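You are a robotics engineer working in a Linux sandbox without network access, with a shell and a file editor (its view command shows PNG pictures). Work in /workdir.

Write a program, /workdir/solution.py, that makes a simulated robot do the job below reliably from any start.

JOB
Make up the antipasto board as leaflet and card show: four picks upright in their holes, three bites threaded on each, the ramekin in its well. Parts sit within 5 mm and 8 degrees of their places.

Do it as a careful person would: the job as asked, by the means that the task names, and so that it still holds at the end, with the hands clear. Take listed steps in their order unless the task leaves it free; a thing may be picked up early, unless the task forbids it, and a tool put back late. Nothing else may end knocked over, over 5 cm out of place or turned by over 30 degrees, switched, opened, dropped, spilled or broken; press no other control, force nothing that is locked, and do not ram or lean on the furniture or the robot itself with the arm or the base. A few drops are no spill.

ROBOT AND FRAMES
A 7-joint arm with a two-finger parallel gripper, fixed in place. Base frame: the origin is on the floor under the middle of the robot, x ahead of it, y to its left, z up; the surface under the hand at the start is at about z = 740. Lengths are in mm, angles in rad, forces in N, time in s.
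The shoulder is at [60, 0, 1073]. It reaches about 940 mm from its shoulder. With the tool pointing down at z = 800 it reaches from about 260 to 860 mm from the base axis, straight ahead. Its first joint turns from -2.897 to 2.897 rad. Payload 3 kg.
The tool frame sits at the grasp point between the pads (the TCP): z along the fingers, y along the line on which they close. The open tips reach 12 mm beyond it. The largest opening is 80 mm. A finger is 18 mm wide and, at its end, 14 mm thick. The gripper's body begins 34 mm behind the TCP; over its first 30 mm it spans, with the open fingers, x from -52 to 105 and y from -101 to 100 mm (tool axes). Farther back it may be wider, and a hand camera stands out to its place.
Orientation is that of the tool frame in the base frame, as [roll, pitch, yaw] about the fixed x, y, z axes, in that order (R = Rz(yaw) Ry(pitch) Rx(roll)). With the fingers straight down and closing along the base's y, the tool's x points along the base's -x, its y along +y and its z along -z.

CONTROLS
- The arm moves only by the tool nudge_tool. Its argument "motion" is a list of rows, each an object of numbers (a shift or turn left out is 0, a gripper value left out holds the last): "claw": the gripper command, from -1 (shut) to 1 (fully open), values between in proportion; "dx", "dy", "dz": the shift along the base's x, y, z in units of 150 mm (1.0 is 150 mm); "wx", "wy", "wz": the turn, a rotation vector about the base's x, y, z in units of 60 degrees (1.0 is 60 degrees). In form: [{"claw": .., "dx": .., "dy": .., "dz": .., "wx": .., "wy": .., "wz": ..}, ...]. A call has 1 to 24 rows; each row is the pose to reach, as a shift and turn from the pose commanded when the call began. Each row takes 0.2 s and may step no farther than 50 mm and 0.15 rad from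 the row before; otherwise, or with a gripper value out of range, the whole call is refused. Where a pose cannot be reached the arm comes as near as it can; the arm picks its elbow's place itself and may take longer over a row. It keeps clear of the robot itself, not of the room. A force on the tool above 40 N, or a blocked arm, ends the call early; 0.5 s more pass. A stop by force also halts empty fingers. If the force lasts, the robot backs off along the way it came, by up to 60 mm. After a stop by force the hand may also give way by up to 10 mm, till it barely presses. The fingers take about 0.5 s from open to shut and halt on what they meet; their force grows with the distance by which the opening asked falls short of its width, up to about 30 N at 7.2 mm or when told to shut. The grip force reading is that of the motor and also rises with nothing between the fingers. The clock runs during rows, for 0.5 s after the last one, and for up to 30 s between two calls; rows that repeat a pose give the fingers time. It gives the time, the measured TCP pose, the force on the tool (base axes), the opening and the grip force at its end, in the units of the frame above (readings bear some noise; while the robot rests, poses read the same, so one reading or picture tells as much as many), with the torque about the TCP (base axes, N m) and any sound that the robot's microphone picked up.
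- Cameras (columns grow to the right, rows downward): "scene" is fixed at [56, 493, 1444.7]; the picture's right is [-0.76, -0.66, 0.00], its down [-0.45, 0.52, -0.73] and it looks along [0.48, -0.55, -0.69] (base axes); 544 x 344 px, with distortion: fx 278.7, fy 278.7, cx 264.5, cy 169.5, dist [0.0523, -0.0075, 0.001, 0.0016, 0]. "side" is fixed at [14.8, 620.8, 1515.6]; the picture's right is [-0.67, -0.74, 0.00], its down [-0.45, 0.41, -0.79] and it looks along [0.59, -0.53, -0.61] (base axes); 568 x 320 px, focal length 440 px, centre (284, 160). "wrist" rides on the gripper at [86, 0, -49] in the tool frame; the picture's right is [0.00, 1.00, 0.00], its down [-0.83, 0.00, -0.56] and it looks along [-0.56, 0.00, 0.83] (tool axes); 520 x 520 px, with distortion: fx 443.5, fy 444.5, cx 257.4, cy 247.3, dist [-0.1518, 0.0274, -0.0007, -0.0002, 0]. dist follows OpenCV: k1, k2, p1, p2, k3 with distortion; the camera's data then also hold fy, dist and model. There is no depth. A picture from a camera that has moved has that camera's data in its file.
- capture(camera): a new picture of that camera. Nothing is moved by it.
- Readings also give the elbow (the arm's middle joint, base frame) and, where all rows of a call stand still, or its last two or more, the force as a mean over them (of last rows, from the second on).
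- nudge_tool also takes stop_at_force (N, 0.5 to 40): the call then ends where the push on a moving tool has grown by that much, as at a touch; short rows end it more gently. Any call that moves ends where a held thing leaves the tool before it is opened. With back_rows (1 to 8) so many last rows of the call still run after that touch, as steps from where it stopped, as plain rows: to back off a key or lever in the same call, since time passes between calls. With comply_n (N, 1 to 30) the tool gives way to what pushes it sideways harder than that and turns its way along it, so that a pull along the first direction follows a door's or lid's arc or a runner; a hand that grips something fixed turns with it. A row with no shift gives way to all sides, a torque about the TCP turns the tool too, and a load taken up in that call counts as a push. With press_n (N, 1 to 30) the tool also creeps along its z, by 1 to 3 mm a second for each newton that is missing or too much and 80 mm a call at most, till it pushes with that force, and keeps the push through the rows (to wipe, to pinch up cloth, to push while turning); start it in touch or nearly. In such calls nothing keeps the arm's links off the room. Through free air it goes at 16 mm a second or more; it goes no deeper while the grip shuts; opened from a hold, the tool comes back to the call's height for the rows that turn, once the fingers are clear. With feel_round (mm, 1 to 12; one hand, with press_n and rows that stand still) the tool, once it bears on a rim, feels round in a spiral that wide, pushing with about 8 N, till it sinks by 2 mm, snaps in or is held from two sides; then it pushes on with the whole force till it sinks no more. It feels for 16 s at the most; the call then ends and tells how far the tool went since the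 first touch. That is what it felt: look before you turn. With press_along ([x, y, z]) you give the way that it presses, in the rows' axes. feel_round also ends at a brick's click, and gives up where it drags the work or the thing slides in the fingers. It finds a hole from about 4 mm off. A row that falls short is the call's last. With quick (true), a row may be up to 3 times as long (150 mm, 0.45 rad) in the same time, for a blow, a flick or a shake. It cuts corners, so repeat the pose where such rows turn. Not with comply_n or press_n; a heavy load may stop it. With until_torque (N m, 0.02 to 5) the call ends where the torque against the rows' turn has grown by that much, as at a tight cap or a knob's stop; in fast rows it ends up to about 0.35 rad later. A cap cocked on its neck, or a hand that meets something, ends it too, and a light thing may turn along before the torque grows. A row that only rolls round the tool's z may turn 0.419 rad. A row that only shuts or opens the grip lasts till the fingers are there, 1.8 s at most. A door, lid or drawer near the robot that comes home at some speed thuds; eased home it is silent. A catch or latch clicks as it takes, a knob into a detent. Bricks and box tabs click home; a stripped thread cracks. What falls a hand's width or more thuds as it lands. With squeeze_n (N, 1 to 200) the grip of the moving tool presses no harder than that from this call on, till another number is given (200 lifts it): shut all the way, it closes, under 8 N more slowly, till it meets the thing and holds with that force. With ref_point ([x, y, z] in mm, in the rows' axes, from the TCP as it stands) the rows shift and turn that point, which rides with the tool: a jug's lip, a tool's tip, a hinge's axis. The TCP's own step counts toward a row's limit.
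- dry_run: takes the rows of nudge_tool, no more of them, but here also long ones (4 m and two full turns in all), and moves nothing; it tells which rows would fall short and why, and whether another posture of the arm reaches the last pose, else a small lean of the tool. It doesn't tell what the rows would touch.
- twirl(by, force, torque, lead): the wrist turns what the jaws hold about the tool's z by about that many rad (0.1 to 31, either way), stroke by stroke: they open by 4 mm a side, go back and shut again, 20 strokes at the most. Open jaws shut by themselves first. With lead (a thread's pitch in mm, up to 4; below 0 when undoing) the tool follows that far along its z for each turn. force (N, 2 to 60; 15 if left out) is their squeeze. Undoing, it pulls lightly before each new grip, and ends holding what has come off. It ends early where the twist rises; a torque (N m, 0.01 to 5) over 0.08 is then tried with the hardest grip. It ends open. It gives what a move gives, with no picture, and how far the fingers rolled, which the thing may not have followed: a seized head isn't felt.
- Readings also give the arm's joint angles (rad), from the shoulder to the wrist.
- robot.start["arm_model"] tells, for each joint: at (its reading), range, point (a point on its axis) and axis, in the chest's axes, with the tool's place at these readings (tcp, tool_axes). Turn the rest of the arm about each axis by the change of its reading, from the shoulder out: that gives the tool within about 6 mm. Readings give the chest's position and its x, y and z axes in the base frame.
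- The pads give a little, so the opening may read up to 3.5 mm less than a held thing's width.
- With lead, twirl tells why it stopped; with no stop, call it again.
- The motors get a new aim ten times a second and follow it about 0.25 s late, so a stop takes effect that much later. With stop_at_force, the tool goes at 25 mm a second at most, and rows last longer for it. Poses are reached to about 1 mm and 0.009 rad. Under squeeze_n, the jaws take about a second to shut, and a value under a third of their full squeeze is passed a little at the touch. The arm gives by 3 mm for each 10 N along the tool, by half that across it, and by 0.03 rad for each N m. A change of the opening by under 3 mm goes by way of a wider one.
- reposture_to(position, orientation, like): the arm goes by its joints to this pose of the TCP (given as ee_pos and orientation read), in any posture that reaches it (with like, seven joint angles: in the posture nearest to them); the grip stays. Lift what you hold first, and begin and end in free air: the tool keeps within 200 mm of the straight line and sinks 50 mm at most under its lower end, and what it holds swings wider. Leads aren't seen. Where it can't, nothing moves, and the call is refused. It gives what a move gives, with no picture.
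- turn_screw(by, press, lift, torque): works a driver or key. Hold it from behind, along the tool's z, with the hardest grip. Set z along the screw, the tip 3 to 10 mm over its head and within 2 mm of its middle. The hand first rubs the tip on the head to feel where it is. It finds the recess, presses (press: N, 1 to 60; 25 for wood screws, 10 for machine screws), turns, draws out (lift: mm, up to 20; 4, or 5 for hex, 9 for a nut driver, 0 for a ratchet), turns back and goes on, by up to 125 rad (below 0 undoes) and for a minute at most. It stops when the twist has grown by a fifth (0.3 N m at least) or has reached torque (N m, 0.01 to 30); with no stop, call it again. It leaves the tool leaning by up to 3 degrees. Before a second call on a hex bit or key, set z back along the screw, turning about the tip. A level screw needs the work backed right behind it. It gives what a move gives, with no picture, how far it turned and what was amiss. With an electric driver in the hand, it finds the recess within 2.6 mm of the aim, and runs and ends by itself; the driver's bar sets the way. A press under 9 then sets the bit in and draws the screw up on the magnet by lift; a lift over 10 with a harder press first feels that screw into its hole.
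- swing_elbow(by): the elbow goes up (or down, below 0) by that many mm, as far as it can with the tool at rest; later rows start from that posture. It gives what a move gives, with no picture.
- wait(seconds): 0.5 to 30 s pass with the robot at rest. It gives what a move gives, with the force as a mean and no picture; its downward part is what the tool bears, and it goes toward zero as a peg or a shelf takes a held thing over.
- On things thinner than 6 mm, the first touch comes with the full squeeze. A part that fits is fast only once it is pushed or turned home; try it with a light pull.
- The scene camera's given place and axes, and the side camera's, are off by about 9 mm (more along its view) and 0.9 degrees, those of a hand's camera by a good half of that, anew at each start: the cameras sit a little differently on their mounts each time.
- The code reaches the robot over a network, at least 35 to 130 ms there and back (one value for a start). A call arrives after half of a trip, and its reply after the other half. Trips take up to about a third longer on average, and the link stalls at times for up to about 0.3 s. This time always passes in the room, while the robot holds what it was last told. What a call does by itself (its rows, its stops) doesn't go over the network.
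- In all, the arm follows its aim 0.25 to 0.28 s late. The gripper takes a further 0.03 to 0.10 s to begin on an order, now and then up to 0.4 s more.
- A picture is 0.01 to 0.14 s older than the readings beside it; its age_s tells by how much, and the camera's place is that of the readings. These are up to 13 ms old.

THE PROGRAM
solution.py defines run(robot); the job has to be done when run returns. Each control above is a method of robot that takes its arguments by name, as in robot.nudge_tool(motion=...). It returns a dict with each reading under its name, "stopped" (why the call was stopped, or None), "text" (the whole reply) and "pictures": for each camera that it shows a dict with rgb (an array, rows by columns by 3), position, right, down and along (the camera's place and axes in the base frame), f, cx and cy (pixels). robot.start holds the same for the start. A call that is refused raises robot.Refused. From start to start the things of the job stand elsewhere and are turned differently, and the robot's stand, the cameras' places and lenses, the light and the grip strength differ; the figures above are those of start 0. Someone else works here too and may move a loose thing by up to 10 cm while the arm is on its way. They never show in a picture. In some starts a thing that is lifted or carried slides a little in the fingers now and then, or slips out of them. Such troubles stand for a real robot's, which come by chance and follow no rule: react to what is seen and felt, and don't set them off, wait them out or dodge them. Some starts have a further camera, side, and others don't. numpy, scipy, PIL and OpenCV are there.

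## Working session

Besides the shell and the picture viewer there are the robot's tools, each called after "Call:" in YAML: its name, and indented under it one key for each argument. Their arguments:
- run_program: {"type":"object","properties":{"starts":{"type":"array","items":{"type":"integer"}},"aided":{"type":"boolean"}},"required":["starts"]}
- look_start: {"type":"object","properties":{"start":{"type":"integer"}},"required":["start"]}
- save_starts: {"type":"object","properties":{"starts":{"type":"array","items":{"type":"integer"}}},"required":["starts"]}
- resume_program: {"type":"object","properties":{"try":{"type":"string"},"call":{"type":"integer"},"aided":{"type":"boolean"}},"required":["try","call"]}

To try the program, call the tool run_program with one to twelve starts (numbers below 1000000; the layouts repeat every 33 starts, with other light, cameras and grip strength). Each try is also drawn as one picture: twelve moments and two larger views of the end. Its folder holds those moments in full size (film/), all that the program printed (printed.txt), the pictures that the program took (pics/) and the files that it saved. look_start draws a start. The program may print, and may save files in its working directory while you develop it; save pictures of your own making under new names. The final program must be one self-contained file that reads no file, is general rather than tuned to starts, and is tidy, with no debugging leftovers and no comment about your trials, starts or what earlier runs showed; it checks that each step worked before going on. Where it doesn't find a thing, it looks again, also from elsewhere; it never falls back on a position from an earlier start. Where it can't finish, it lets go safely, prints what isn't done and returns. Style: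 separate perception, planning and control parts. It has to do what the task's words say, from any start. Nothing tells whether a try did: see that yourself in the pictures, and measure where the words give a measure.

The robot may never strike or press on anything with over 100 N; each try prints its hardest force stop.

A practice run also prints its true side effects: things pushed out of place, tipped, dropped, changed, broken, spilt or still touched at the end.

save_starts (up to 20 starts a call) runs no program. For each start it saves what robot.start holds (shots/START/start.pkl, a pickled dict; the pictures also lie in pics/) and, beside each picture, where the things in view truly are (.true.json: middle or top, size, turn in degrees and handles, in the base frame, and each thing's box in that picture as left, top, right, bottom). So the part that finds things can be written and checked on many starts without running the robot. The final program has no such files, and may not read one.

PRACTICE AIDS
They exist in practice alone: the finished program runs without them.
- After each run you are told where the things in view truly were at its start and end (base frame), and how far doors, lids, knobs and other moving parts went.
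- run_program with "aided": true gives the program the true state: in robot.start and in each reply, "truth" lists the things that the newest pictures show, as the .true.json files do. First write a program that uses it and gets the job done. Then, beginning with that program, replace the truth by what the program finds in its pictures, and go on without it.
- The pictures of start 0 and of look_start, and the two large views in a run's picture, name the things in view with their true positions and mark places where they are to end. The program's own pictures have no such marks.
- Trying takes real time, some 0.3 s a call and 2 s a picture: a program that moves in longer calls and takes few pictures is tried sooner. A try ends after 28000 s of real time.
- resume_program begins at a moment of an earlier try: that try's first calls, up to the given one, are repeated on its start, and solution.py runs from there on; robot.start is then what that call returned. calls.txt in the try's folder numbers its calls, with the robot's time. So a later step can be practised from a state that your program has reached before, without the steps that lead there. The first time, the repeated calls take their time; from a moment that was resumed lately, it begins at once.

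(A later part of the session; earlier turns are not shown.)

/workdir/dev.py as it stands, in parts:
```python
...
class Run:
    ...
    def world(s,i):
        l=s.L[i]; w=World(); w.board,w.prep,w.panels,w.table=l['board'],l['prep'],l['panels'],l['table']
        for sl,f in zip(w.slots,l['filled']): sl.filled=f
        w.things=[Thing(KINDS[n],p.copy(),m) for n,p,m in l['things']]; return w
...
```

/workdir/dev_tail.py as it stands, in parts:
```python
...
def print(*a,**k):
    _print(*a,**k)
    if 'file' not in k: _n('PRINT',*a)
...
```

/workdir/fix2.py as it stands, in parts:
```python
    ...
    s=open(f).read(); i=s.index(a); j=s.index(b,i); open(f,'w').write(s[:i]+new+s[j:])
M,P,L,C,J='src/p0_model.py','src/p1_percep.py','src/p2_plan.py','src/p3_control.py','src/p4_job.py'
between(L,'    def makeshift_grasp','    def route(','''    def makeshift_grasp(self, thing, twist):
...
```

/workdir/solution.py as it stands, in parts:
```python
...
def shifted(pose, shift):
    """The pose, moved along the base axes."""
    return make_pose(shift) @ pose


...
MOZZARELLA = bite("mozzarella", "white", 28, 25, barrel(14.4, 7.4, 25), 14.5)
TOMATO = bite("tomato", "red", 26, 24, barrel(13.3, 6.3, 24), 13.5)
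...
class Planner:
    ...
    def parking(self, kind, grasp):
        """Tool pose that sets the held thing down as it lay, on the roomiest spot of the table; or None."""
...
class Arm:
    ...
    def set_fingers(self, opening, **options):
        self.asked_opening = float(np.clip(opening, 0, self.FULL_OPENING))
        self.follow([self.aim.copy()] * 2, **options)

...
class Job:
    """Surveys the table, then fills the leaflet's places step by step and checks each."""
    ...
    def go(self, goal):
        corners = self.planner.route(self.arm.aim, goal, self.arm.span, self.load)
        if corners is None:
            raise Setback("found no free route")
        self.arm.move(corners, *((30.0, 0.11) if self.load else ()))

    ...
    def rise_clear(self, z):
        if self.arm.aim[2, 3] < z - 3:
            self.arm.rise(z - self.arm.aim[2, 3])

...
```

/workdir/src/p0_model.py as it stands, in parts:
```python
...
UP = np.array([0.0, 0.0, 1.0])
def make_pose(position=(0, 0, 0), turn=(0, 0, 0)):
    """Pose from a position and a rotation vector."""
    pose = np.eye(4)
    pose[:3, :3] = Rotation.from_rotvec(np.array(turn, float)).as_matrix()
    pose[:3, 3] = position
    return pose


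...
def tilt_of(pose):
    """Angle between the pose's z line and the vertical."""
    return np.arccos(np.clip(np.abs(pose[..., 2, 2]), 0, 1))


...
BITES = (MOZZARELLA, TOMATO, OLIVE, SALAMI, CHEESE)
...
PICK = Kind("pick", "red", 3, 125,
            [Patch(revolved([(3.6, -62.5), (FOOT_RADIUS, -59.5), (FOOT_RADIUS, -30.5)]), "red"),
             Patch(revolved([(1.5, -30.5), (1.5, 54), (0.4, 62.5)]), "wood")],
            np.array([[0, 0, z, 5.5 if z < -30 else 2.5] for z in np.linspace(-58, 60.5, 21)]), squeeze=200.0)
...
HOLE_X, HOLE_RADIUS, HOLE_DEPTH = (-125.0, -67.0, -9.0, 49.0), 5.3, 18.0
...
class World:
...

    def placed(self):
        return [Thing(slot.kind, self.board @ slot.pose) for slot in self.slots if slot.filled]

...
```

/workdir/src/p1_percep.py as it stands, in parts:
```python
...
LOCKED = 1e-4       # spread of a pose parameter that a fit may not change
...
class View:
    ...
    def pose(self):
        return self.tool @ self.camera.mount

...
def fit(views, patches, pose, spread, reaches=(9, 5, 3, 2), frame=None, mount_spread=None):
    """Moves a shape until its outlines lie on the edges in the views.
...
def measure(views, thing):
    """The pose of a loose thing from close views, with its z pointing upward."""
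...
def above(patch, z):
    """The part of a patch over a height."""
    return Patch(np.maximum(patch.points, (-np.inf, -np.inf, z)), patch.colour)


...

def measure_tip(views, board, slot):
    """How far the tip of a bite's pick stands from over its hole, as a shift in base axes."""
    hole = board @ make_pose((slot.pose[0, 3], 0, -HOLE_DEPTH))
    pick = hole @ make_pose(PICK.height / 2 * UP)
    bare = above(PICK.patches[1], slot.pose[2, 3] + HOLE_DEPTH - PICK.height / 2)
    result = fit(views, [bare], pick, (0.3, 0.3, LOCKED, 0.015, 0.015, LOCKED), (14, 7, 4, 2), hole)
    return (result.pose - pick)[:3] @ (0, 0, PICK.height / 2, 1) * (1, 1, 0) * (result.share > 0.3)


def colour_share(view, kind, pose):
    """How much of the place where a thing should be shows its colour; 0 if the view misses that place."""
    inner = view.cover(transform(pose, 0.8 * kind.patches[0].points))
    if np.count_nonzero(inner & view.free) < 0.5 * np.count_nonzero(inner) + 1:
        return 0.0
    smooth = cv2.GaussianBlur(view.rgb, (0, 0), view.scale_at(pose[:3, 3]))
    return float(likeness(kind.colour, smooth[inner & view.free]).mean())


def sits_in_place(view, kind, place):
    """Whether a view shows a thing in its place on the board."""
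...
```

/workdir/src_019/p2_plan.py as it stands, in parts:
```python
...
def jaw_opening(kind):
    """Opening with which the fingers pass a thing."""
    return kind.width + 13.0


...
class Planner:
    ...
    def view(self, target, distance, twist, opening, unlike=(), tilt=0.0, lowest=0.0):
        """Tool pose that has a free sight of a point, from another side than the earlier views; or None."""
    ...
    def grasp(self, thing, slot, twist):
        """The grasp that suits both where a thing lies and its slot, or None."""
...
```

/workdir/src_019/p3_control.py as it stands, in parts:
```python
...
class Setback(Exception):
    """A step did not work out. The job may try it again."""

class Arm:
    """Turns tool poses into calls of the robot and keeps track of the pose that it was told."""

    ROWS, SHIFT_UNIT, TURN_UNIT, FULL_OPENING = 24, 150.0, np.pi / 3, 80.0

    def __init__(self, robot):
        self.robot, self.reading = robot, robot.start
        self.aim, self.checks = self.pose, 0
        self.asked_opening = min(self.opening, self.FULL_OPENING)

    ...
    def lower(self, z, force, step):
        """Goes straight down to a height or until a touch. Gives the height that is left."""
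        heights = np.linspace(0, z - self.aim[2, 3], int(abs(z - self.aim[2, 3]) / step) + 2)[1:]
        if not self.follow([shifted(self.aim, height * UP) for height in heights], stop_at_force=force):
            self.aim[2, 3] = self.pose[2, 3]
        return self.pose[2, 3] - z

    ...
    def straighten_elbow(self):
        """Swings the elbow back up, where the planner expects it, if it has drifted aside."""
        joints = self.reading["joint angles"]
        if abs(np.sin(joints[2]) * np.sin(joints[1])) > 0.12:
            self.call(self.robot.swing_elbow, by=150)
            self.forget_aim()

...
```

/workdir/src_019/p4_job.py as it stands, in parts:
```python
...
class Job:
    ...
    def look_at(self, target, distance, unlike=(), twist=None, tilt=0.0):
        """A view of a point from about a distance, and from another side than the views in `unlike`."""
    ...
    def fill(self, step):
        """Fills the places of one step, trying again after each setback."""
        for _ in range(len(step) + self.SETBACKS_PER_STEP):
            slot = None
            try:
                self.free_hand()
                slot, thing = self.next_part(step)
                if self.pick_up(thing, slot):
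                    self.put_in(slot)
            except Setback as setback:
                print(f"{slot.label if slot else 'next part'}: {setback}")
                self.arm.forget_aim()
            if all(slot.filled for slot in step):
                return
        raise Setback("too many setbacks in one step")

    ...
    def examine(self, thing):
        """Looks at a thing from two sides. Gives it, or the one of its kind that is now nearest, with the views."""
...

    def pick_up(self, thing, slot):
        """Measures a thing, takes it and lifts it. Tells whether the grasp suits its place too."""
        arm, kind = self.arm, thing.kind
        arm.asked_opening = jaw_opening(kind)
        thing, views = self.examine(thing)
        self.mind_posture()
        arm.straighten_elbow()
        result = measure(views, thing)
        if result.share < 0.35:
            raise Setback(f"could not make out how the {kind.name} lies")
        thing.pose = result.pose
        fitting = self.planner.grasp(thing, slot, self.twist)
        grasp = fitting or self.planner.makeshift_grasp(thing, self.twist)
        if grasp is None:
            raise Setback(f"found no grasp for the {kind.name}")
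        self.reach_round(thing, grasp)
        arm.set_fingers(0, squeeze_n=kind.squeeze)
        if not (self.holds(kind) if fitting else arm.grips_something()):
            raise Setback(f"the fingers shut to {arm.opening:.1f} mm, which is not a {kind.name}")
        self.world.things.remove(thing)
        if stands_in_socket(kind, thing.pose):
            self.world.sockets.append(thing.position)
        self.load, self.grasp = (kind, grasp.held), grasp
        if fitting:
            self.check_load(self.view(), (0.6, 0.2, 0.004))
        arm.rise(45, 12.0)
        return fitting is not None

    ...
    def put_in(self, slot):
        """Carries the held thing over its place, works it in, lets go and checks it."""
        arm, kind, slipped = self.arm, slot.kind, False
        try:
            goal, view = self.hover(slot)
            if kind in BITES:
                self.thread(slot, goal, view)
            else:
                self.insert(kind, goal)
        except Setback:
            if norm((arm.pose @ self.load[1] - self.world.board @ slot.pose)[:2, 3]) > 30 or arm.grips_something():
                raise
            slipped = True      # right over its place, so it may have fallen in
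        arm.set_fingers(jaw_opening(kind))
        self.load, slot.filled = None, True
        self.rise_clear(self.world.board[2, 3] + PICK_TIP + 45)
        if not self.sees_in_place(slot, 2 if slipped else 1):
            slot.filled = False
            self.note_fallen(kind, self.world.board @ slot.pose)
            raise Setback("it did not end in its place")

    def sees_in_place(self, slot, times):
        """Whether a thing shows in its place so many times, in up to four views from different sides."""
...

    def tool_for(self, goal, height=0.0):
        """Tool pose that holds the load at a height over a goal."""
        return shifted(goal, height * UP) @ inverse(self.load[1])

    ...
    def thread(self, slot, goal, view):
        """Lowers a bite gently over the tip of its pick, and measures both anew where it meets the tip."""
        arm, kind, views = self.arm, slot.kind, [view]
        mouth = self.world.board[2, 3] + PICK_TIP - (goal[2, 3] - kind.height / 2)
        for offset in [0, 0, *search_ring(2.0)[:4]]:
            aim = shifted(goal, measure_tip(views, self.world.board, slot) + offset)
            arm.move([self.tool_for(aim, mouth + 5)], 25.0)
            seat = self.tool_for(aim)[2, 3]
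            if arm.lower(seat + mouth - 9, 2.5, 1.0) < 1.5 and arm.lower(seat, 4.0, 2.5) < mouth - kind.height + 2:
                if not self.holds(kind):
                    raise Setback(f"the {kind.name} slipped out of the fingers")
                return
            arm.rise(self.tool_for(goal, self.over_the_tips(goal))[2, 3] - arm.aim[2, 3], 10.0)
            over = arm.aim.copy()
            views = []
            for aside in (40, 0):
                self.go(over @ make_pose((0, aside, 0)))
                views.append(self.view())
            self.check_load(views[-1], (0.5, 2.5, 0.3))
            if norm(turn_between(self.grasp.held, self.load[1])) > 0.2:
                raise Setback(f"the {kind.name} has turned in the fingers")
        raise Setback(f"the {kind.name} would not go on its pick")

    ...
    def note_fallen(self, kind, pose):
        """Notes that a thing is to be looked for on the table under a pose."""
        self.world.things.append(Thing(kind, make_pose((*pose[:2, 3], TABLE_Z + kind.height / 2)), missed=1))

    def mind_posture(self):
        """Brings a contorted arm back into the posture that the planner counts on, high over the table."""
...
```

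```bash
cd /workdir; python3 - <<'E'
p='src/p1_percep.py'; s=open(p).read()
old=s[s.index('def measure_tip('):s.index('def colour_share(')]
new='''def fit_stem(views, board, slot):
    """Fits the bare stem of a bite's pick, which may lean in its hole. Gives its upright pose too."""
    hole = board @ make_pose((slot.pose[0, 3], 0, -HOLE_DEPTH))
    upright = hole @ make_pose(PICK.height / 2 * UP)
    bare = above(PICK.patches[1], slot.pose[2, 3] + HOLE_DEPTH - PICK.height / 2)
    return fit(views, [bare], upright, (0.3, 0.3, LOCKED, 0.015, 0.015, LOCKED), (14, 7, 4, 2), hole), upright


def measure_tip(views, board, slot):
    """How far the tip of a bite's pick stands from over its hole, as a shift in base axes."""
    result, upright = fit_stem(views, board, slot)
    return (result.pose - upright)[:3] @ (0, 0, PICK.height / 2, 1) * (1, 1, 0) * (result.share > 0.3)


def pick_is_gone(views, board, slot):
    result, _ = fit_stem(views, board, slot)
    return result.tried > 60 and result.share < 0.15


'''
s=s.replace(old,new); open(p,'w').write(s)

p='src/p0_model.py'; s=open(p).read()
s=s.replace('''    def placed(self):
''','''    def stack_of(self, slot):
        """All the places over the same hole as this one."""
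        return [other for other in self.slots if other.pose[0, 3] == slot.pose[0, 3]]

    def placed(self):
''')
open(p,'w').write(s)

p='src/p3_control.py'; s=open(p).read()
s=s.replace('''class Arm:
''','''class DeadEnd(Exception):
    """Something has gone wrong that the job cannot make good."""


class Arm:
''')
open(p,'w').write(s)

p='src/p4_job.py'; s=open(p).read()
s=s.replace('''        raise Setback("too many setbacks in one step")''','''        raise DeadEnd("too many setbacks in one step")''')
old=s[s.index('        if not self.sees_in_place(slot, 2 if slipped else 1):'):s.index('    def tool_for(')]
new='''        self.check_place(slot, 2 if slipped else 1)

    def check_place(self, slot, times):
        """Makes sure that a thing shows in its place so many times, in up to four views from different sides."""
        place, views = self.world.board @ slot.pose, [self.view()]
        for looks_left in (3, 2, 1, 0):
            if sum(sits_in_place(view, slot.kind, place) for view in views) >= times:
                return
            if looks_left:
                with suppress(Setback):
                    views.append(self.look_at(place[:3, 3], 230, views, tilt=-0.2))
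        slot.filled = False
        if slot.kind in BITES and pick_is_gone(views, self.world.board, slot):
            for other in self.world.stack_of(slot):
                other.filled = False
            raise DeadEnd(f"the pick for the {slot.kind.name} has come out of its hole")
        self.note_fallen(slot.kind, place)
        raise Setback("it did not end in its place")

'''
s=s.replace(old,new)
s=s.replace('''        """Lowers a bite gently over the tip of its pick, and measures both anew where it meets the tip."""
''','''        """Lowers a bite gently over the tip of its pick, and measures both anew where it meets the tip.

        Once the tip is in the bore the hand does not go back, for a bite that binds would draw the pick out.
        """
''')
s=s.replace('''            if arm.lower(seat + mouth - 9, 2.5, 1.0) < 1.5 and arm.lower(seat, 4.0, 2.5) < mouth - kind.height + 2:
''','''            if arm.lower(seat + mouth - 9, 2.5, 1.0) < 1.5:
                arm.lower(seat, 4.0, 2.5)
''')
old=s[s.index('    def pick_up(self'):s.index('        fitting = self.planner.grasp(')]
new='''    def locate(self, thing, views):
        """Measures how a thing lies. A toppled bite shows its bore to few sides, so it gets more views."""
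        result = measure(views, thing)
        if thing.kind in BITES and tilt_of(result.pose) > 0.1:
            for _ in range(2):
                with suppress(Setback):
                    views = views + [self.look_at(thing.position, 185, views)]
            result = measure(views, thing)
        if result.share < 0.35:
            raise Setback(f"could not make out how the {thing.kind.name} lies")
        thing.pose = result.pose

    def pick_up(self, thing, slot):
        """Measures a thing, takes it and lifts it. Tells whether the grasp suits its place too."""
        arm, kind = self.arm, thing.kind
        arm.asked_opening = jaw_opening(kind)
        thing, views = self.examine(thing)
        self.locate(thing, views)
        self.mind_posture()
        arm.straighten_elbow()
'''
s=s.replace(old,new)
open(p,'w').write(s)
E
cat dev_tail.py; grep -n "def placings" -A42 src/p2_plan.py
```

```text
import pickle as _pk, sys as _sys, traceback as _tb, time as _tm
_run=run; _LOG=[]; _NOTE=open('trace.txt','w')
def _n(*a):
    print(*a,file=_NOTE); _NOTE.flush()
def _tag():
    f=_sys._getframe(2); names=[]; extra={}
    while f:
        if type(f.f_locals.get('self')).__name__=='Job' and 'searches' in vars(f.f_locals['self']):
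            names.append(f.f_code.co_name); job=f.f_locals['self']
            for k in ('slot','thing'):
                o=f.f_locals.get(k)
                if o is not None and k not in extra and hasattr(o,'kind'): extra[k]=(getattr(o,'label',''),o.kind.name,o.pose.copy())
            extra['load']=job.load and (job.load[0].name,job.load[1].copy()); extra['mount']=job.camera.mount.copy(); extra['board']=job.world.board
            extra['filled']=[s.filled for s in job.world.slots]; extra['prep']=job.world.prep; extra['panels']=job.world.panels; extra['table']=job.world.table
            extra['things']=[(t.kind.name,t.pose.copy(),t.missed) for t in job.world.things]
        f=f.f_back
    return '<'.join(n for n in names if n not in ('run','fill','view')),extra
class _Proxy:
    def __init__(s,r): s._r=r; s.start=r.start; s.Refused=r.Refused; s.last=r.start; s.n=0; s.pics=0
    def __getattr__(s,name):
        def call(**kw):
            r=getattr(s._r,name)(**kw); s.n+=1; tag,extra=_tag()
            if name=='capture':
                s.pics+=1; pic=dict(r['pictures'][kw['camera']]); pic['png']=cv2.imencode('.png',pic.pop('rgb'))[1]
                last={k:v for k,v in s.last.items() if k not in('pictures','truth','text')}
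                _LOG.append(dict(tag=tag,n=s.n,cam=kw['camera'],pic=pic,p=np.array(last['ee_pos']),R=Rotation.from_euler('xyz',last['orientation']).as_matrix(),truth=r.get('truth'),last=last,**extra))
                nm=extra.get('load') and extra['load'][0]
                tr=[t for t in r.get('truth') or [] if nm and nm in t['name'] and 'board' not in t['name'] and (nm!='olive' or 'ramekin' not in t['name'])]
                msg=''
                if tr:
                    T=make_pose(last['ee_pos'],Rotation.from_euler('xyz',last['orientation']).as_rotvec()); t=min(tr,key=lambda t:norm(t['centre']-(T@extra['load'][1])[:3,3]))
                    msg='TRUE held %s tilt %s'%(np.round(transform(inverse(T),np.array([t['centre']]))[0],1),t['tilt'])
                _n(s.n,'pic',len(_LOG)-1,tag,msg)
            else:
                s.last=r; k={a:b for a,b in kw.items() if a!='motion'}
                _n(s.n,'t%.0f'%r['time_s'],name[:5],len(kw.get('motion',[])),k or '',tag,r['ee_pos'],'op',r['opening'],'F',r['wrist_force'],'q',np.round(r['joint angles'],1).tolist(),('STOP '+str(r['stopped'])[:70]) if r['stopped'] else '', 'SOUND '+str(r['sound']) if r.get('sound') else '')
                if s.n==1: _n('keys',list(r.keys()))
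                for w in ('thud','click','crack','sound','heard'):
                    if w in r['text']: _n('HEARD',r['text'][max(0,r['text'].index(w)-60):][:160].replace('\n',' ')); break
            return r
        return call
def _wrap(name,show):
    f=globals()[name]
    def g(*a,**k):
        r=f(*a,**k); _n('   ',name,show(r,*a,**k)); return r
    globals()[name]=g
_fs=lambda r:'%s tilt %.0f share %.2f/%d'%(np.round(r.pose[:3,3],1),np.degrees(tilt_of(r.pose)),r.share,r.tried)
_fit=fit
def fit(views,patches,pose,*a,**k):
    r=_fit(views,patches,pose,*a,**k); who=_sys._getframe(1).f_code.co_name
    who=_sys._getframe(2).f_code.co_name if who=='fit_outline' else who
    if who in ('reach_round','board_is_still_there','sits_in_place','measure_tip','relocate_board','measure_spin'): _n('    fit',who,'d',np.round((r.pose-pose)[:3,3],1),_fs(r))
    return r
_wrap('measure',lambda r,v,t,*a:t.kind.name+' '+_fs(r))
_wrap('calibrate',lambda r,v,o,b:'%s mount %s'%(None if r is None else np.round(r[:3,3],1),np.round(v[0].camera.mount[:3,3],1)))
_wrap('measure_held',lambda r,v,k,h,*a:'%s was %s now %s turn %s share %.2f/%d'%(k.name,np.round(h[:3,3],1),np.round((inverse(v.tool)@r.pose)[:3,3],1),np.round(np.degrees(turn_between(h,inverse(v.tool)@r.pose)),1),r.share,r.tried))
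_wrap('colour_share',lambda r,v,k,p:'%s %.2f'%(k.name,r))
_wrap('measure_tip',lambda r,*a:'%s'%np.round(r,1))
_print=print
def print(*a,**k):
    _print(*a,**k)
    if 'file' not in k: _n('PRINT',*a)
def run(robot):
    t0=_tm.time(); p=_Proxy(robot)
    try: _run(p)
    except Exception: print(_tb.format_exc()[-900:])
    finally:
        _n('real %.0f s'%(_tm.time()-t0))
        if 'truth' in robot.start: _LOG.insert(len(_LOG),dict(cam='start',truth=robot.start['truth']))
        _pk.dump(_LOG,open('log.pkl','wb')); _pk.dump({k:v for k,v in robot.start.items()},open('start.pkl','wb'))
275:    def placings(self, slot, held):
276-        """Tool poses at which a thing that is held like this could be let go, and their costs."""
277-        spins = HEADINGS[::6] if slot.kind.square else HEADINGS
278-        depths = (26.0, 17.0) if slot.kind in BITES else (0.0,)
279-        seats = [release_pose(slot, self.world.board, depth) @ yawed(spin) for depth, spin in product(depths, spins)]
280-        poses = np.array(seats) @ inverse(held)
281-        cost = self.cost(poses, jaw_opening(slot.kind), Obstacles(self.world), (2.0, 20.0, 45.0))
282-        cost += np.repeat([(depths[0] - depth) / 6 for depth in depths], len(spins))
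283-        return poses, cost + 0.25 * np.abs(polar(poses)[:, 3])
284-
285-    def placing(self, slot, held):
286-        """The best of these poses, or None."""
287-        poses, cost = self.placings(slot, held)
288-        return poses[np.argmin(cost)] if cost.min() < UNUSABLE else None
289-
290-    def parking(self, kind, grasp):
291-        """Tool pose that sets the held thing down as it lay, on the roomiest spot of the table; or None."""
292-        obstacles = Obstacles(self.world)
293-        height = TABLE_Z + grasp.thing[2, 3] - self.world.support_z(grasp.thing[:3, 3])
294-        spots = np.array([(*(SHOULDER + r * np.array([np.cos(a), np.sin(a)])), height)
295-                          for r, a in product(np.arange(400, 620, 30), np.arange(-1.4, 1.7, 0.06))])
296-        inside = np.array([self.world.table_margin(spot) for spot in spots])
297-        cost = shortage(np.minimum(obstacles.around(spots), inside - 20), 25, 130)
298-        best = spots[np.argsort(cost + norm(spots - self.world.board[:3, 3]) / 2000)[:4]]
299-        moves = np.array([yawed(yaw, spot) @ make_pose(-grasp.thing[:3, 3]) for spot, yaw in product(best, HEADINGS)])
300-        balls = balls_of(kind, grasp.thing)
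301-        room = np.array([np.min(obstacles.around(points) - balls[:, 3]) for points in transform(moves, balls[:, :3])])
302-        poses = moves @ grasp.tool
303-        cost = self.cost(poses, jaw_opening(kind), obstacles, (2.0, 40.0))
304-        cost += np.abs(polar(poses)[:, 3]) + 5 * shortage(room, 5, 100)
305-        return poses[np.argmin(cost)] if cost.min() < UNUSABLE else None
306-
307-    def grasps_round(self, thing, heights, spins, tilts, rolls, farthest, as_ball=False):
308-        """Grasps at heights on a thing's axis, or round the vertical if it is taken as a ball, drawn back
309-        (by `farthest` at most) to keep the fingers over the surface. Each comes with its tilt and a cost."""
310-        kind = thing.kind
311-        floor = self.world.support_z(thing.position) + {PICK: 1.0, RAMEKIN: 2.0 + WELL_DEPTH}.get(kind, 2.0)
312-        base = thing.pose if kind.square else along_axis(thing.position, thing.pose[:3, 2])
313-        ways = [base] + [base @ make_pose(turn=(np.pi, 0, 0))] * int(kind in BITES and is_lying(base) and not as_ball)
314-        tips = np.concatenate([box_corners(box) for box in finger_boxes(jaw_opening(kind))])
315-        options = []
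316-        for way, height, spin, tilt, roll in product(ways, heights, spins, np.radians(tilts), np.radians(rolls)):
317-            frame = make_pose(thing.position) if as_ball else way
```

```bash
cd /workdir; sed -i "s/'sits_in_place','measure_tip'/'sits_in_place','fit_stem'/" dev_tail.py; cat build.sh; cat > test_tail.py <<'E'

_rng=np.random.default_rng(5)
_locate=Job.locate; _put=Job.put_in; _done=set()
def _locate2(self,thing,views):
    _locate(self,thing,views)
    if self.mode==0 and thing.kind in BITES and thing.failures<2 and thing.kind.name not in _done:
        _done.add(thing.kind.name)
        a=_rng.uniform(0,6.28); t=np.radians(_rng.uniform(13,22))
        thing.pose=thing.pose@make_pose(turn=(t*np.cos(a),t*np.sin(a),0)); print('TEST tilt',thing.kind.name,round(np.degrees(t)))
def _put2(self,slot):
    if self.mode==1 and slot.kind in (TOMATO,MOZZARELLA) and slot.label not in _done:
        _done.add(slot.label)
        spot=self.planner.parking(slot.kind,self.grasp)
        self.rise_clear(950)
        self.go(shifted(spot,25*UP)@make_pose(turn=(0,_rng.choice([-0.7,0.7]),0)))
        self.arm.set_fingers(jaw_opening(slot.kind)); self.note_fallen(slot.kind,self.arm.aim); self.load=None
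        raise Setback('TEST drop')
    _put(self,slot)
_init=Job.__init__
def _init2(self,robot):
    _init(self,robot); self.mode=int(abs(robot.start['ee_pos'][0])*10)%2; print('TEST mode',self.mode)
Job.locate=_locate2; Job.put_in=_put2; Job.__init__=_init2
E
cat src/p*.py test_tail.py dev_tail.py > solution.py; python3 -c "import solution"
```

```text
#!/bin/bash
cd /workdir; cat src/p*.py > solution.py; [ "$1" = dev ] && cat dev_tail.py >> solution.py; python3 -m py_compile solution.py && wc -l solution.py
```

Call:
run_program:
  starts: [74,75,76,77,78,79,80,81]
  aided: true

```text
start 74: the program ran to its end; ended at 866 s after 454 calls; force stops 0; side effects: none; picture: runs/020_start74/film.png
truly, at the start (base frame, mm): antipasto board middle [681.0, 91.0, 756.0], turned -115.0 degrees; cocktail pick middle [588.0, 448.0, 812.0], turned -74.0 degrees; cocktail pick middle [599.0, 410.0, 812.0], turned -74.0 degrees; cocktail pick middle [609.0, 371.0, 812.0], turned -74.0 degrees; cocktail pick middle [620.0, 332.0, 812.0], turned -74.0 degrees; olive ramekin middle [766.0, 352.0, 757.0], turned 58.0 degrees; mozzarella ball middle [749.0, -180.0, 762.0], turned 35.0 degrees; cherry tomato middle [665.0, -213.0, 762.0], turned 19.0 degrees; green olive middle [449.0, -23.0, 752.0], turned -174.0 degrees; salami chunk middle [832.0, -266.0, 748.0], turned -120.0 degrees; cheese cube middle [628.0, -299.0, 760.0], turned -132.0 degrees; green olive middle [812.0, -344.0, 752.0], turned 12.0 degrees; mozzarella ball middle [729.0, -240.0, 762.0], turned 39.0 degrees; cherry tomato middle [648.0, -378.0, 752.0], turned -162.0 degrees; green olive middle [487.0, -237.0, 752.0], turned 20.0 degrees; salami chunk middle [587.0, -188.0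, 758.0], turned 109.0 degrees
truly, at the end (base frame, mm): antipasto board middle [681.0, 91.0, 756.0], turned -115.0 degrees; cocktail pick middle [660.0, 47.0, 816.0], turned -17.0 degrees; cocktail pick middle [734.0, 204.0, 816.0], turned 153.0 degrees; cocktail pick middle [685.0, 99.0, 816.0], turned 163.0 degrees; cocktail pick middle [709.0, 151.0, 816.0], turned -3.0 degrees; olive ramekin middle [633.0, -13.0, 771.0], turned -151.0 degrees; mozzarella ball middle [734.0, 204.0, 798.0], turned -5.0 degrees; cherry tomato middle [734.0, 204.0, 823.0], turned 128.0 degrees; green olive middle [710.0, 151.0, 834.0], turned 11.0 degrees; salami chunk middle [660.0, 47.0, 794.0], turned -70.0 degrees; cheese cube middle [710.0, 151.0, 812.0], turned -27.0 degrees; green olive middle [686.0, 99.0, 847.0], turned 93.0 degrees; mozzarella ball middle [686.0, 99.0, 798.0], turned -78.0 degrees; cherry tomato middle [685.0, 98.0, 823.0], turned -112.0 degrees; green olive middle [733.0, 204.0, 847.0], turned 100.0 degrees; salami chunk middle [709.0, 151.0, 794.0], turned 53.0 degrees
TEST mode 0
TEST tilt mozzarella 20
mozzarella on pick 1: the mozzarella has turned in the fingers
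TEST tilt salami 16
TEST tilt tomato 16
tomato on pick 1: the tomato has turned in the fingers
TEST tilt cheese 13
TEST tilt olive 22
olive on pick 1: the olive has turned in the fingers
The board is made up.

start 75: the program ran to its end; ended at 1084 s after 520 calls; force stops 0; side effects: none; picture: runs/020_start75/film.png
truly, at the start (base frame, mm): antipasto board middle [364.0, 512.0, 756.0], turned 43.0 degrees; cocktail pick middle [182.0, 744.0, 812.0], turned -29.0 degrees; cocktail pick middle [217.0, 725.0, 812.0], turned -29.0 degrees; cocktail pick middle [252.0, 706.0, 812.0], turned -29.0 degrees; cocktail pick middle [287.0, 686.0, 812.0], turned -29.0 degrees; olive ramekin middle [425.0, 778.0, 757.0], turned 155.0 degrees; mozzarella ball middle [549.0, 169.0, 752.0], turned -59.0 degrees; cherry tomato middle [524.0, 264.0, 752.0], turned -58.0 degrees; green olive middle [663.0, 424.0, 762.0], turned 89.0 degrees; salami chunk middle [468.0, 369.0, 748.0], turned 46.0 degrees; cheese cube middle [615.0, 374.0, 760.0], turned -1.0 degrees; green olive middle [519.0, 514.0, 752.0], turned -70.0 degrees; mozzarella ball middle [734.0, 232.0, 752.0], turned -174.0 degrees; cherry tomato middle [597.0, 251.0, 752.0], turned 106.0 degrees; green olive middle [587.0, 512.0, 750.0], turned 41.0 degrees; salami chunk middle [836.0, 227.0, 748.0], turned 62.0 degrees
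truly, at the end (base frame, mm): antipasto board middle [364.0, 512.0, 756.0], turned 43.0 degrees; cocktail pick middle [400.0, 545.0, 816.0], turned 35.0 degrees; cocktail pick middle [357.0, 506.0, 816.0], turned 35.0 degrees; cocktail pick middle [315.0, 466.0, 816.0], turned -130.0 degrees; cocktail pick middle [272.0, 427.0, 816.0], turned -165.0 degrees; olive ramekin middle [448.0, 590.0, 771.0], turned -111.0 degrees; mozzarella ball middle [357.0, 507.0, 798.0], turned -24.0 degrees; cherry tomato middle [273.0, 427.0, 823.0], turned -119.0 degrees; green olive middle [357.0, 506.0, 847.0], turned -155.0 degrees; salami chunk middle [315.0, 466.0, 794.0], turned -2.0 degrees; cheese cube middle [315.0, 467.0, 812.0], turned -46.0 degrees; green olive middle [315.0, 465.0, 834.0], turned 167.0 degrees; mozzarella ball middle [273.0, 428.0, 798.0], turned 139.0 degrees; cherry tomato middle [357.0, 505.0, 823.0], turned 111.0 degrees; green olive middle [273.0, 426.0, 847.0], turned -171.0 degrees; salami chunk middle [401.0, 546.0, 794.0], turned 104.0 degrees
TEST mode 1
mozzarella on pick 1: TEST drop
mozzarella on pick 3: TEST drop
mozzarella on pick 3: the arm was stopped on its way (stopped in row 7: the held thing left the tool; the commanded pose is now the measured one)
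tomato on pick 1: found no free route
tomato on pick 1: the arm was stopped on its way (stopped in row 23: the held thing left the tool; the commanded pose is now the measured one)
tomato on pick 3: TEST drop
The board is made up.

start 76: the program ran to its end; ended at 889 s after 462 calls; force stops 0; side effects: none; picture: runs/020_start76/film.png
truly, at the start (base frame, mm): antipasto board middle [569.0, 70.0, 756.0], turned 8.0 degrees; cocktail pick middle [507.0, 380.0, 812.0], turned -80.0 degrees; cocktail pick middle [514.0, 341.0, 812.0], turned -80.0 degrees; cocktail pick middle [522.0, 301.0, 812.0], turned -80.0 degrees; cocktail pick middle [529.0, 262.0, 812.0], turned -80.0 degrees; olive ramekin middle [753.0, 289.0, 757.0], turned 62.0 degrees; mozzarella ball middle [852.0, -271.0, 752.0], turned -90.0 degrees; cherry tomato middle [823.0, -169.0, 752.0], turned 13.0 degrees; green olive middle [640.0, -52.0, 752.0], turned 137.0 degrees; salami chunk middle [641.0, -321.0, 758.0], turned 42.0 degrees; cheese cube middle [805.0, -240.0, 750.0], turned -45.0 degrees; green olive middle [520.0, -258.0, 752.0], turned -8.0 degrees; mozzarella ball middle [454.0, -108.0, 752.0], turned -79.0 degrees; cherry tomato middle [746.0, -369.0, 752.0], turned 123.0 degrees; green olive middle [755.0, -142.0, 762.0], turned -80.0 degrees; salami chunk middle [545.0, -78.0, 748.0], turned 154.0 degrees
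truly, at the end (base frame, mm): antipasto board middle [569.0, 70.0, 756.0], turned 8.0 degrees; cocktail pick middle [560.0, 69.0, 816.0], turned 154.0 degrees; cocktail pick middle [617.0, 77.0, 816.0], turned 168.0 degrees; cocktail pick middle [445.0, 53.0, 816.0], turned 171.0 degrees; cocktail pick middle [502.0, 61.0, 816.0], turned -14.0 degrees; olive ramekin middle [683.0, 86.0, 771.0], turned -146.0 degrees; mozzarella ball middle [444.0, 53.0, 798.0], turned 115.0 degrees; cherry tomato middle [444.0, 53.0, 823.0], turned 36.0 degrees; green olive middle [446.0, 53.0, 847.0], turned 84.0 degrees; salami chunk middle [617.0, 78.0, 794.0], turned -145.0 degrees; cheese cube middle [618.0, 78.0, 812.0], turned 8.0 degrees; green olive middle [617.0, 77.0, 834.0], turned 61.0 degrees; mozzarella ball middle [561.0, 70.0, 798.0], turned 109.0 degrees; cherry tomato middle [560.0, 69.0, 823.0], turned -125.0 degrees; green olive middle [561.0, 69.0, 847.0], turned -132.0 degrees; salami chunk middle [502.0, 61.0, 794.0], turned 135.0 degrees
TEST mode 0
TEST tilt mozzarella 20
mozzarella on pick 1: the mozzarella has turned in the fingers
TEST tilt salami 16
salami on pick 2: the salami has turned in the fingers
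TEST tilt tomato 16
TEST tilt cheese 13
TEST tilt olive 22
olive on pick 1: the olive has turned in the fingers
The board is made up.

start 77: the program ran to its end; ended at 1100 s after 577 calls; force stops 0; side effects: sk olive is still touched; picture: runs/020_start77/film.png
truly, at the start (base frame, mm): antipasto board middle [574.0, 127.0, 756.0], turned -6.0 degrees; cocktail pick middle [687.0, 456.0, 812.0], turned -75.0 degrees; cocktail pick middle [698.0, 418.0, 812.0], turned -75.0 degrees; cocktail pick middle [708.0, 379.0, 812.0], turned -75.0 degrees; cocktail pick middle [719.0, 340.0, 812.0], turned -75.0 degrees; olive ramekin middle [489.0, 347.0, 757.0], turned -136.0 degrees; mozzarella ball middle [753.0, -296.0, 752.0], turned 160.0 degrees; cherry tomato middle [599.0, -313.0, 752.0], turned -4.0 degrees; green olive middle [419.0, -201.0, 752.0], turned -68.0 degrees; salami chunk middle [681.0, -87.0, 758.0], turned 43.0 degrees; cheese cube middle [474.0, -127.0, 750.0], turned 174.0 degrees; green olive middle [760.0, -232.0, 752.0], turned 134.0 degrees; mozzarella ball middle [755.0, -173.0, 752.0], turned 100.0 degrees; cherry tomato middle [628.0, -94.0, 762.0], turned 81.0 degrees; green olive middle [465.0, -310.0, 752.0], turned 4.0 degrees; salami chunk middle [601.0, -262.0, 758.0], turned -116.0 degrees
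truly, at the end (base frame, mm): antipasto board middle [574.0, 127.0, 756.0], turned -6.0 degrees; cocktail pick middle [623.0, 122.0, 816.0], turned -16.0 degrees; cocktail pick middle [565.0, 127.0, 816.0], turned -15.0 degrees; cocktail pick middle [507.0, 133.0, 816.0], turned -17.0 degrees; cocktail pick middle [449.0, 138.0, 816.0], turned -171.0 degrees; olive ramekin middle [489.0, 347.0, 757.0], turned -136.0 degrees; mozzarella ball middle [450.0, 138.0, 798.0], turned -142.0 degrees; cherry tomato middle [565.0, 128.0, 823.0], turned 125.0 degrees; green olive middle [435.0, 46.0, 750.0], turned 26.0 degrees; salami chunk middle [507.0, 134.0, 794.0], turned 62.0 degrees; cheese cube middle [507.0, 133.0, 812.0], turned 174.0 degrees; green olive middle [430.0, 163.0, 991.0], turned 75.0 degrees; mozzarella ball middle [565.0, 127.0, 798.0], turned 95.0 degrees; cherry tomato middle [450.0, 138.0, 823.0], turned 175.0 degrees; green olive middle [332.0, 70.0, 752.0], turned -121.0 degrees; salami chunk middle [623.0, 122.0, 794.0], turned -62.0 degrees
TEST mode 0
TEST tilt mozzarella 20
mozzarella on pick 1: the mozzarella has turned in the fingers
TEST tilt salami 16
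TEST tilt tomato 16
TEST tilt cheese 13
cheese on pick 2: the cheese has turned in the fingers
cheese on pick 2: the arm was stopped on its way (stopped in row 15: the held thing left the tool; the commanded pose is now the measured one)
TEST tilt olive 22
olive on pick 1: it did not end in its place
olive on pick 1: it did not end in its place
olive on pick 1: it did not end in its place
olive on pick 1: it did not end in its place
olive on pick 2: found no free route
next part: the robot refused a call (it found no way there; nothing moved)
next part: the robot refused a call (it found no way there; nothing moved)
next part: the robot refused a call (it found no way there; nothing moved)
next part: the robot refused a call (it found no way there; nothing moved)
next part: the robot refused a call (it found no way there; nothing moved)
next part: the robot refused a call (it found no way there; nothing moved)
next part: the robot refused a call (it found no way there; nothing moved)
next part: the robot refused a call (it found no way there; nothing moved)
next part: the robot refused a call (it found no way there; nothing moved)
next part: the robot refused a call (it found no way there; nothing moved)
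next part: the robot refused a call (it found no way there; nothing moved)
next part: the robot refused a call (it found no way there; nothing moved)
Giving up: too many setbacks in one step
clearing the hand: the robot refused a call (it found no way there; nothing moved)
clearing the hand: the robot refused a call (it found no way there; nothing moved)
clearing the hand: the robot refused a call (it found no way there; nothing moved)
Not done: olive on pick 2, olive on pick 3, olive on pick 4, ramekin in its well

start 78: the program ran to its end; ended at 805 s after 524 calls; force stops 0; side effects: sk mozzarella on the floor; picture: runs/020_start78/film.png
truly, at the start (base frame, mm): antipasto board middle [583.0, -232.0, 756.0], turned 142.0 degrees; cocktail pick middle [891.0, -191.0, 812.0], turned -153.0 degrees; cocktail pick middle [856.0, -209.0, 812.0], turned -153.0 degrees; cocktail pick middle [820.0, -227.0, 812.0], turned -153.0 degrees; cocktail pick middle [784.0, -245.0, 812.0], turned -153.0 degrees; olive ramekin middle [641.0, 24.0, 757.0], turned 99.0 degrees; mozzarella ball middle [538.0, -360.0, 752.0], turned 67.0 degrees; cherry tomato middle [214.0, -463.0, 752.0], turned 57.0 degrees; green olive middle [502.0, -496.0, 752.0], turned 55.0 degrees; salami chunk middle [368.0, -305.0, 748.0], turned -69.0 degrees; cheese cube middle [397.0, -509.0, 760.0], turned -140.0 degrees; green olive middle [260.0, -743.0, 752.0], turned -83.0 degrees; mozzarella ball middle [242.0, -687.0, 752.0], turned 54.0 degrees; cherry tomato middle [501.0, -406.0, 752.0], turned 37.0 degrees; green olive middle [411.0, -586.0, 762.0], turned -63.0 degrees; salami chunk middle [483.0, -637.0, 754.0], turned -86.0 degrees
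truly, at the end (base frame, mm): antipasto board middle [583.0, -232.0, 756.0], turned 142.0 degrees; cocktail pick middle [590.0, -237.0, 816.0], turned -79.0 degrees; cocktail pick middle [681.0, -309.0, 816.0], turned -176.0 degrees; olive ramekin middle [641.0, 24.0, 757.0], turned 99.0 degrees; mozzarella ball middle [340.0, 51.0, 12.0], turned 19.0 degrees; cherry tomato middle [214.0, -463.0, 752.0], turned 57.0 degrees; green olive middle [502.0, -496.0, 752.0], turned 55.0 degrees; salami chunk middle [636.0, -272.0, 794.0], turned -31.0 degrees; cheese cube middle [397.0, -509.0, 760.0], turned -140.0 degrees; green olive middle [260.0, -743.0, 752.0], turned -83.0 degrees; mozzarella ball middle [680.0, -309.0, 798.0], turned 47.0 degrees; cherry tomato middle [501.0, -406.0, 752.0], turned 37.0 degrees; green olive middle [411.0, -586.0, 762.0], turned -63.0 degrees; salami chunk middle [544.0, -201.0, 794.0], turned 17.0 degrees; cheese cube middle [339.0, -480.0, 755.0], turned -99.0 degrees; green olive middle [288.0, -787.0, 752.0], turned 87.0 degrees
TEST mode 1
mozzarella on pick 1: TEST drop
mozzarella on pick 3: the mozzarella is not where it was
next part: cannot find it on the table
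next part: cannot find it on the table
next part: cannot find it on the table
next part: cannot find it on the table
next part: cannot find it on the table
next part: cannot find it on the table
next part: cannot find it on the table
next part: cannot find it on the table
next part: cannot find it on the table
next part: cannot find it on the table
next part: cannot find it on the table
next part: cannot find it on the table
next part: cannot find it on the table
Giving up: too many setbacks in one step
Not done: mozzarella on pick 3, tomato on pick 1, cheese on pick 2, tomato on pick 3, cheese on pick 4, olive on pick 1, olive on pick 2, olive on pick 3, olive on pick 4, ramekin in its well

start 79: the program ran to its end; ended at 952 s after 460 calls; force stops 0; side effects: none; picture: runs/020_start79/film.png
truly, at the start (base frame, mm): antipasto board middle [602.0, 71.0, 756.0], turned -177.0 degrees; cocktail pick middle [683.0, 360.0, 812.0], turned -99.0 degrees; cocktail pick middle [677.0, 321.0, 812.0], turned -99.0 degrees; cocktail pick middle [670.0, 281.0, 812.0], turned -99.0 degrees; cocktail pick middle [664.0, 242.0, 812.0], turned -99.0 degrees; olive ramekin middle [446.0, 276.0, 757.0], turned 95.0 degrees; mozzarella ball middle [664.0, -49.0, 752.0], turned 56.0 degrees; cherry tomato middle [707.0, -266.0, 762.0], turned -49.0 degrees; green olive middle [608.0, -300.0, 762.0], turned 52.0 degrees; salami chunk middle [652.0, -374.0, 748.0], turned -100.0 degrees; cheese cube middle [734.0, -197.0, 760.0], turned -105.0 degrees; green olive middle [817.0, -190.0, 752.0], turned -134.0 degrees; mozzarella ball middle [838.0, -103.0, 752.0], turned 60.0 degrees; cherry tomato middle [500.0, -249.0, 752.0], turned -39.0 degrees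; green olive middle [465.0, -106.0, 752.0], turned 73.0 degrees; salami chunk middle [763.0, -101.0, 758.0], turned -43.0 degrees
truly, at the end (base frame, mm): antipasto board middle [602.0, 71.0, 756.0], turned -177.0 degrees; cocktail pick middle [553.0, 69.0, 816.0], turned 157.0 degrees; cocktail pick middle [727.0, 77.0, 816.0], turned -143.0 degrees; cocktail pick middle [611.0, 71.0, 816.0], turned -23.0 degrees; cocktail pick middle [669.0, 74.0, 816.0], turned -23.0 degrees; olive ramekin middle [487.0, 66.0, 771.0], turned -131.0 degrees; mozzarella ball middle [610.0, 72.0, 798.0], turned 39.0 degrees; cherry tomato middle [726.0, 77.0, 823.0], turned -167.0 degrees; green olive middle [670.0, 74.0, 834.0], turned -35.0 degrees; salami chunk middle [670.0, 75.0, 794.0], turned -158.0 degrees; cheese cube middle [553.0, 69.0, 812.0], turned 92.0 degrees; green olive middle [611.0, 72.0, 847.0], turned -177.0 degrees; mozzarella ball middle [727.0, 77.0, 798.0], turned 48.0 degrees; cherry tomato middle [610.0, 72.0, 823.0], turned 110.0 degrees; green olive middle [727.0, 78.0, 847.0], turned -14.0 degrees; salami chunk middle [553.0, 68.0, 794.0], turned -101.0 degrees
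TEST mode 1
mozzarella on pick 1: TEST drop
mozzarella on pick 3: found no free route
tomato on pick 1: TEST drop
tomato on pick 3: found no free route
The board is made up.

start 80: the program ran to its end; ended at 1034 s after 489 calls; force stops 0; side effects: none; picture: runs/020_start80/film.png
truly, at the start (base frame, mm): antipasto board middle [569.0, 117.0, 756.0], turned 86.0 degrees; cocktail pick middle [556.0, 442.0, 812.0], turned -98.0 degrees; cocktail pick middle [551.0, 402.0, 812.0], turned -98.0 degrees; cocktail pick middle [546.0, 362.0, 812.0], turned -98.0 degrees; cocktail pick middle [541.0, 323.0, 812.0], turned -98.0 degrees; olive ramekin middle [633.0, 342.0, 757.0], turned -161.0 degrees; mozzarella ball middle [701.0, -302.0, 762.0], turned 3.0 degrees; cherry tomato middle [447.0, -307.0, 752.0], turned -148.0 degrees; green olive middle [508.0, -221.0, 750.0], turned -88.0 degrees; salami chunk middle [772.0, -129.0, 748.0], turned -159.0 degrees; cheese cube middle [678.0, 31.0, 750.0], turned 151.0 degrees; green olive middle [677.0, -58.0, 752.0], turned -119.0 degrees; mozzarella ball middle [572.0, -192.0, 762.0], turned 88.0 degrees; cherry tomato middle [654.0, -293.0, 762.0], turned -90.0 degrees; green olive middle [634.0, -246.0, 762.0], turned 102.0 degrees; salami chunk middle [408.0, -247.0, 748.0], turned 19.0 degrees
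truly, at the end (base frame, mm): antipasto board middle [569.0, 117.0, 756.0], turned 86.0 degrees; cocktail pick middle [568.0, 108.0, 816.0], turned -39.0 degrees; cocktail pick middle [573.0, 166.0, 816.0], turned -41.0 degrees; olive ramekin middle [578.0, 232.0, 771.0], turned 89.0 degrees; mozzarella ball middle [560.0, -8.0, 798.0], turned -33.0 degrees; cherry tomato middle [569.0, 107.0, 823.0], turned 15.0 degrees; green olive middle [564.0, 51.0, 834.0], turned 159.0 degrees; salami chunk middle [574.0, 166.0, 794.0], turned -133.0 degrees; cheese cube middle [573.0, 167.0, 812.0], turned -4.0 degrees; green olive middle [569.0, 108.0, 847.0], turned -109.0 degrees; mozzarella ball middle [569.0, 107.0, 798.0], turned 123.0 degrees; cherry tomato middle [561.0, -8.0, 823.0], turned -4.0 degrees; green olive middle [574.0, 166.0, 834.0], turned 69.0 degrees; salami chunk middle [565.0, 50.0, 794.0], turned 60.0 degrees; cheese cube middle [564.0, 50.0, 812.0], turned 86.0 degrees; green olive middle [559.0, -9.0, 847.0], turned 96.0 degrees
TEST mode 1
mozzarella on pick 1: TEST drop
mozzarella on pick 3: TEST drop
mozzarella on pick 3: found no free route
tomato on pick 1: found no free route
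tomato on pick 3: TEST drop
The board is made up.

start 81: the program ran to its end; ended at 1691 s after 731 calls; force stops 0; side effects: none; picture: runs/020_start81/film.png
truly, at the start (base frame, mm): antipasto board middle [484.0, 34.0, 756.0], turned -17.0 degrees; cocktail pick middle [536.0, 302.0, 812.0], turned -88.0 degrees; cocktail pick middle [537.0, 262.0, 812.0], turned -88.0 degrees; cocktail pick middle [539.0, 223.0, 812.0], turned -88.0 degrees; cocktail pick middle [540.0, 183.0, 812.0], turned -88.0 degrees; olive ramekin middle [509.0, 499.0, 757.0], turned -27.0 degrees; mozzarella ball middle [642.0, -467.0, 752.0], turned 125.0 degrees; cherry tomato middle [600.0, -335.0, 762.0], turned -60.0 degrees; green olive middle [655.0, -124.0, 752.0], turned -155.0 degrees; salami chunk middle [567.0, -412.0, 748.0], turned 139.0 degrees; cheese cube middle [706.0, -105.0, 750.0], turned -177.0 degrees; green olive middle [547.0, -217.0, 762.0], turned -173.0 degrees; mozzarella ball middle [758.0, -239.0, 752.0], turned 126.0 degrees; cherry tomato middle [350.0, -301.0, 752.0], turned 154.0 degrees; green olive middle [713.0, 23.0, 752.0], turned -107.0 degrees; salami chunk middle [675.0, -352.0, 758.0], turned -3.0 degrees
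truly, at the end (base frame, mm): antipasto board middle [484.0, 34.0, 756.0], turned -17.0 degrees; cocktail pick middle [531.0, 19.0, 816.0], turned 156.0 degrees; cocktail pick middle [475.0, 36.0, 816.0], turned 156.0 degrees; cocktail pick middle [419.0, 53.0, 816.0], turned 175.0 degrees; cocktail pick middle [364.0, 70.0, 816.0], turned -62.0 degrees; olive ramekin middle [509.0, 499.0, 757.0], turned -27.0 degrees; mozzarella ball middle [475.0, 36.0, 798.0], turned 168.0 degrees; cherry tomato middle [365.0, 70.0, 823.0], turned 65.0 degrees; green olive middle [305.0, 72.0, 750.0], turned -105.0 degrees; salami chunk middle [419.0, 54.0, 794.0], turned 35.0 degrees; cheese cube middle [530.0, 19.0, 812.0], turned 73.0 degrees; green olive middle [222.0, -38.0, 56.0], turned 113.0 degrees; mozzarella ball middle [365.0, 71.0, 798.0], turned 85.0 degrees; cherry tomato middle [475.0, 36.0, 823.0], turned -163.0 degrees; green olive middle [363.0, 70.0, 847.0], turned -79.0 degrees; salami chunk middle [530.0, 20.0, 794.0], turned -65.0 degrees
TEST mode 0
TEST tilt mozzarella 20
mozzarella on pick 1: the mozzarella has turned in the fingers
TEST tilt salami 16
TEST tilt tomato 16
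tomato on pick 1: the tomato has turned in the fingers
TEST tilt cheese 13
TEST tilt olive 22
olive on pick 1: it did not end in its place
olive on pick 1: it did not end in its place
olive on pick 1: it did not end in its place
olive on pick 2: the olive is not where it was
olive on pick 2: found no grasp for the olive
olive on pick 2: found no grasp for the olive
olive on pick 2: found no grasp for the olive
olive on pick 2: found no grasp for the olive
olive on pick 2: found no grasp for the olive
olive on pick 2: found no grasp for the olive
olive on pick 2: found no grasp for the olive
olive on pick 2: found no grasp for the olive
olive on pick 2: found no grasp for the olive
olive on pick 2: found no grasp for the olive
olive on pick 2: found no grasp for the olive
olive on pick 2: found no grasp for the olive
olive on pick 2: found no grasp for the olive
Giving up: too many setbacks in one step
Not done: olive on pick 2, olive on pick 3, olive on pick 4, ramekin in its well
```

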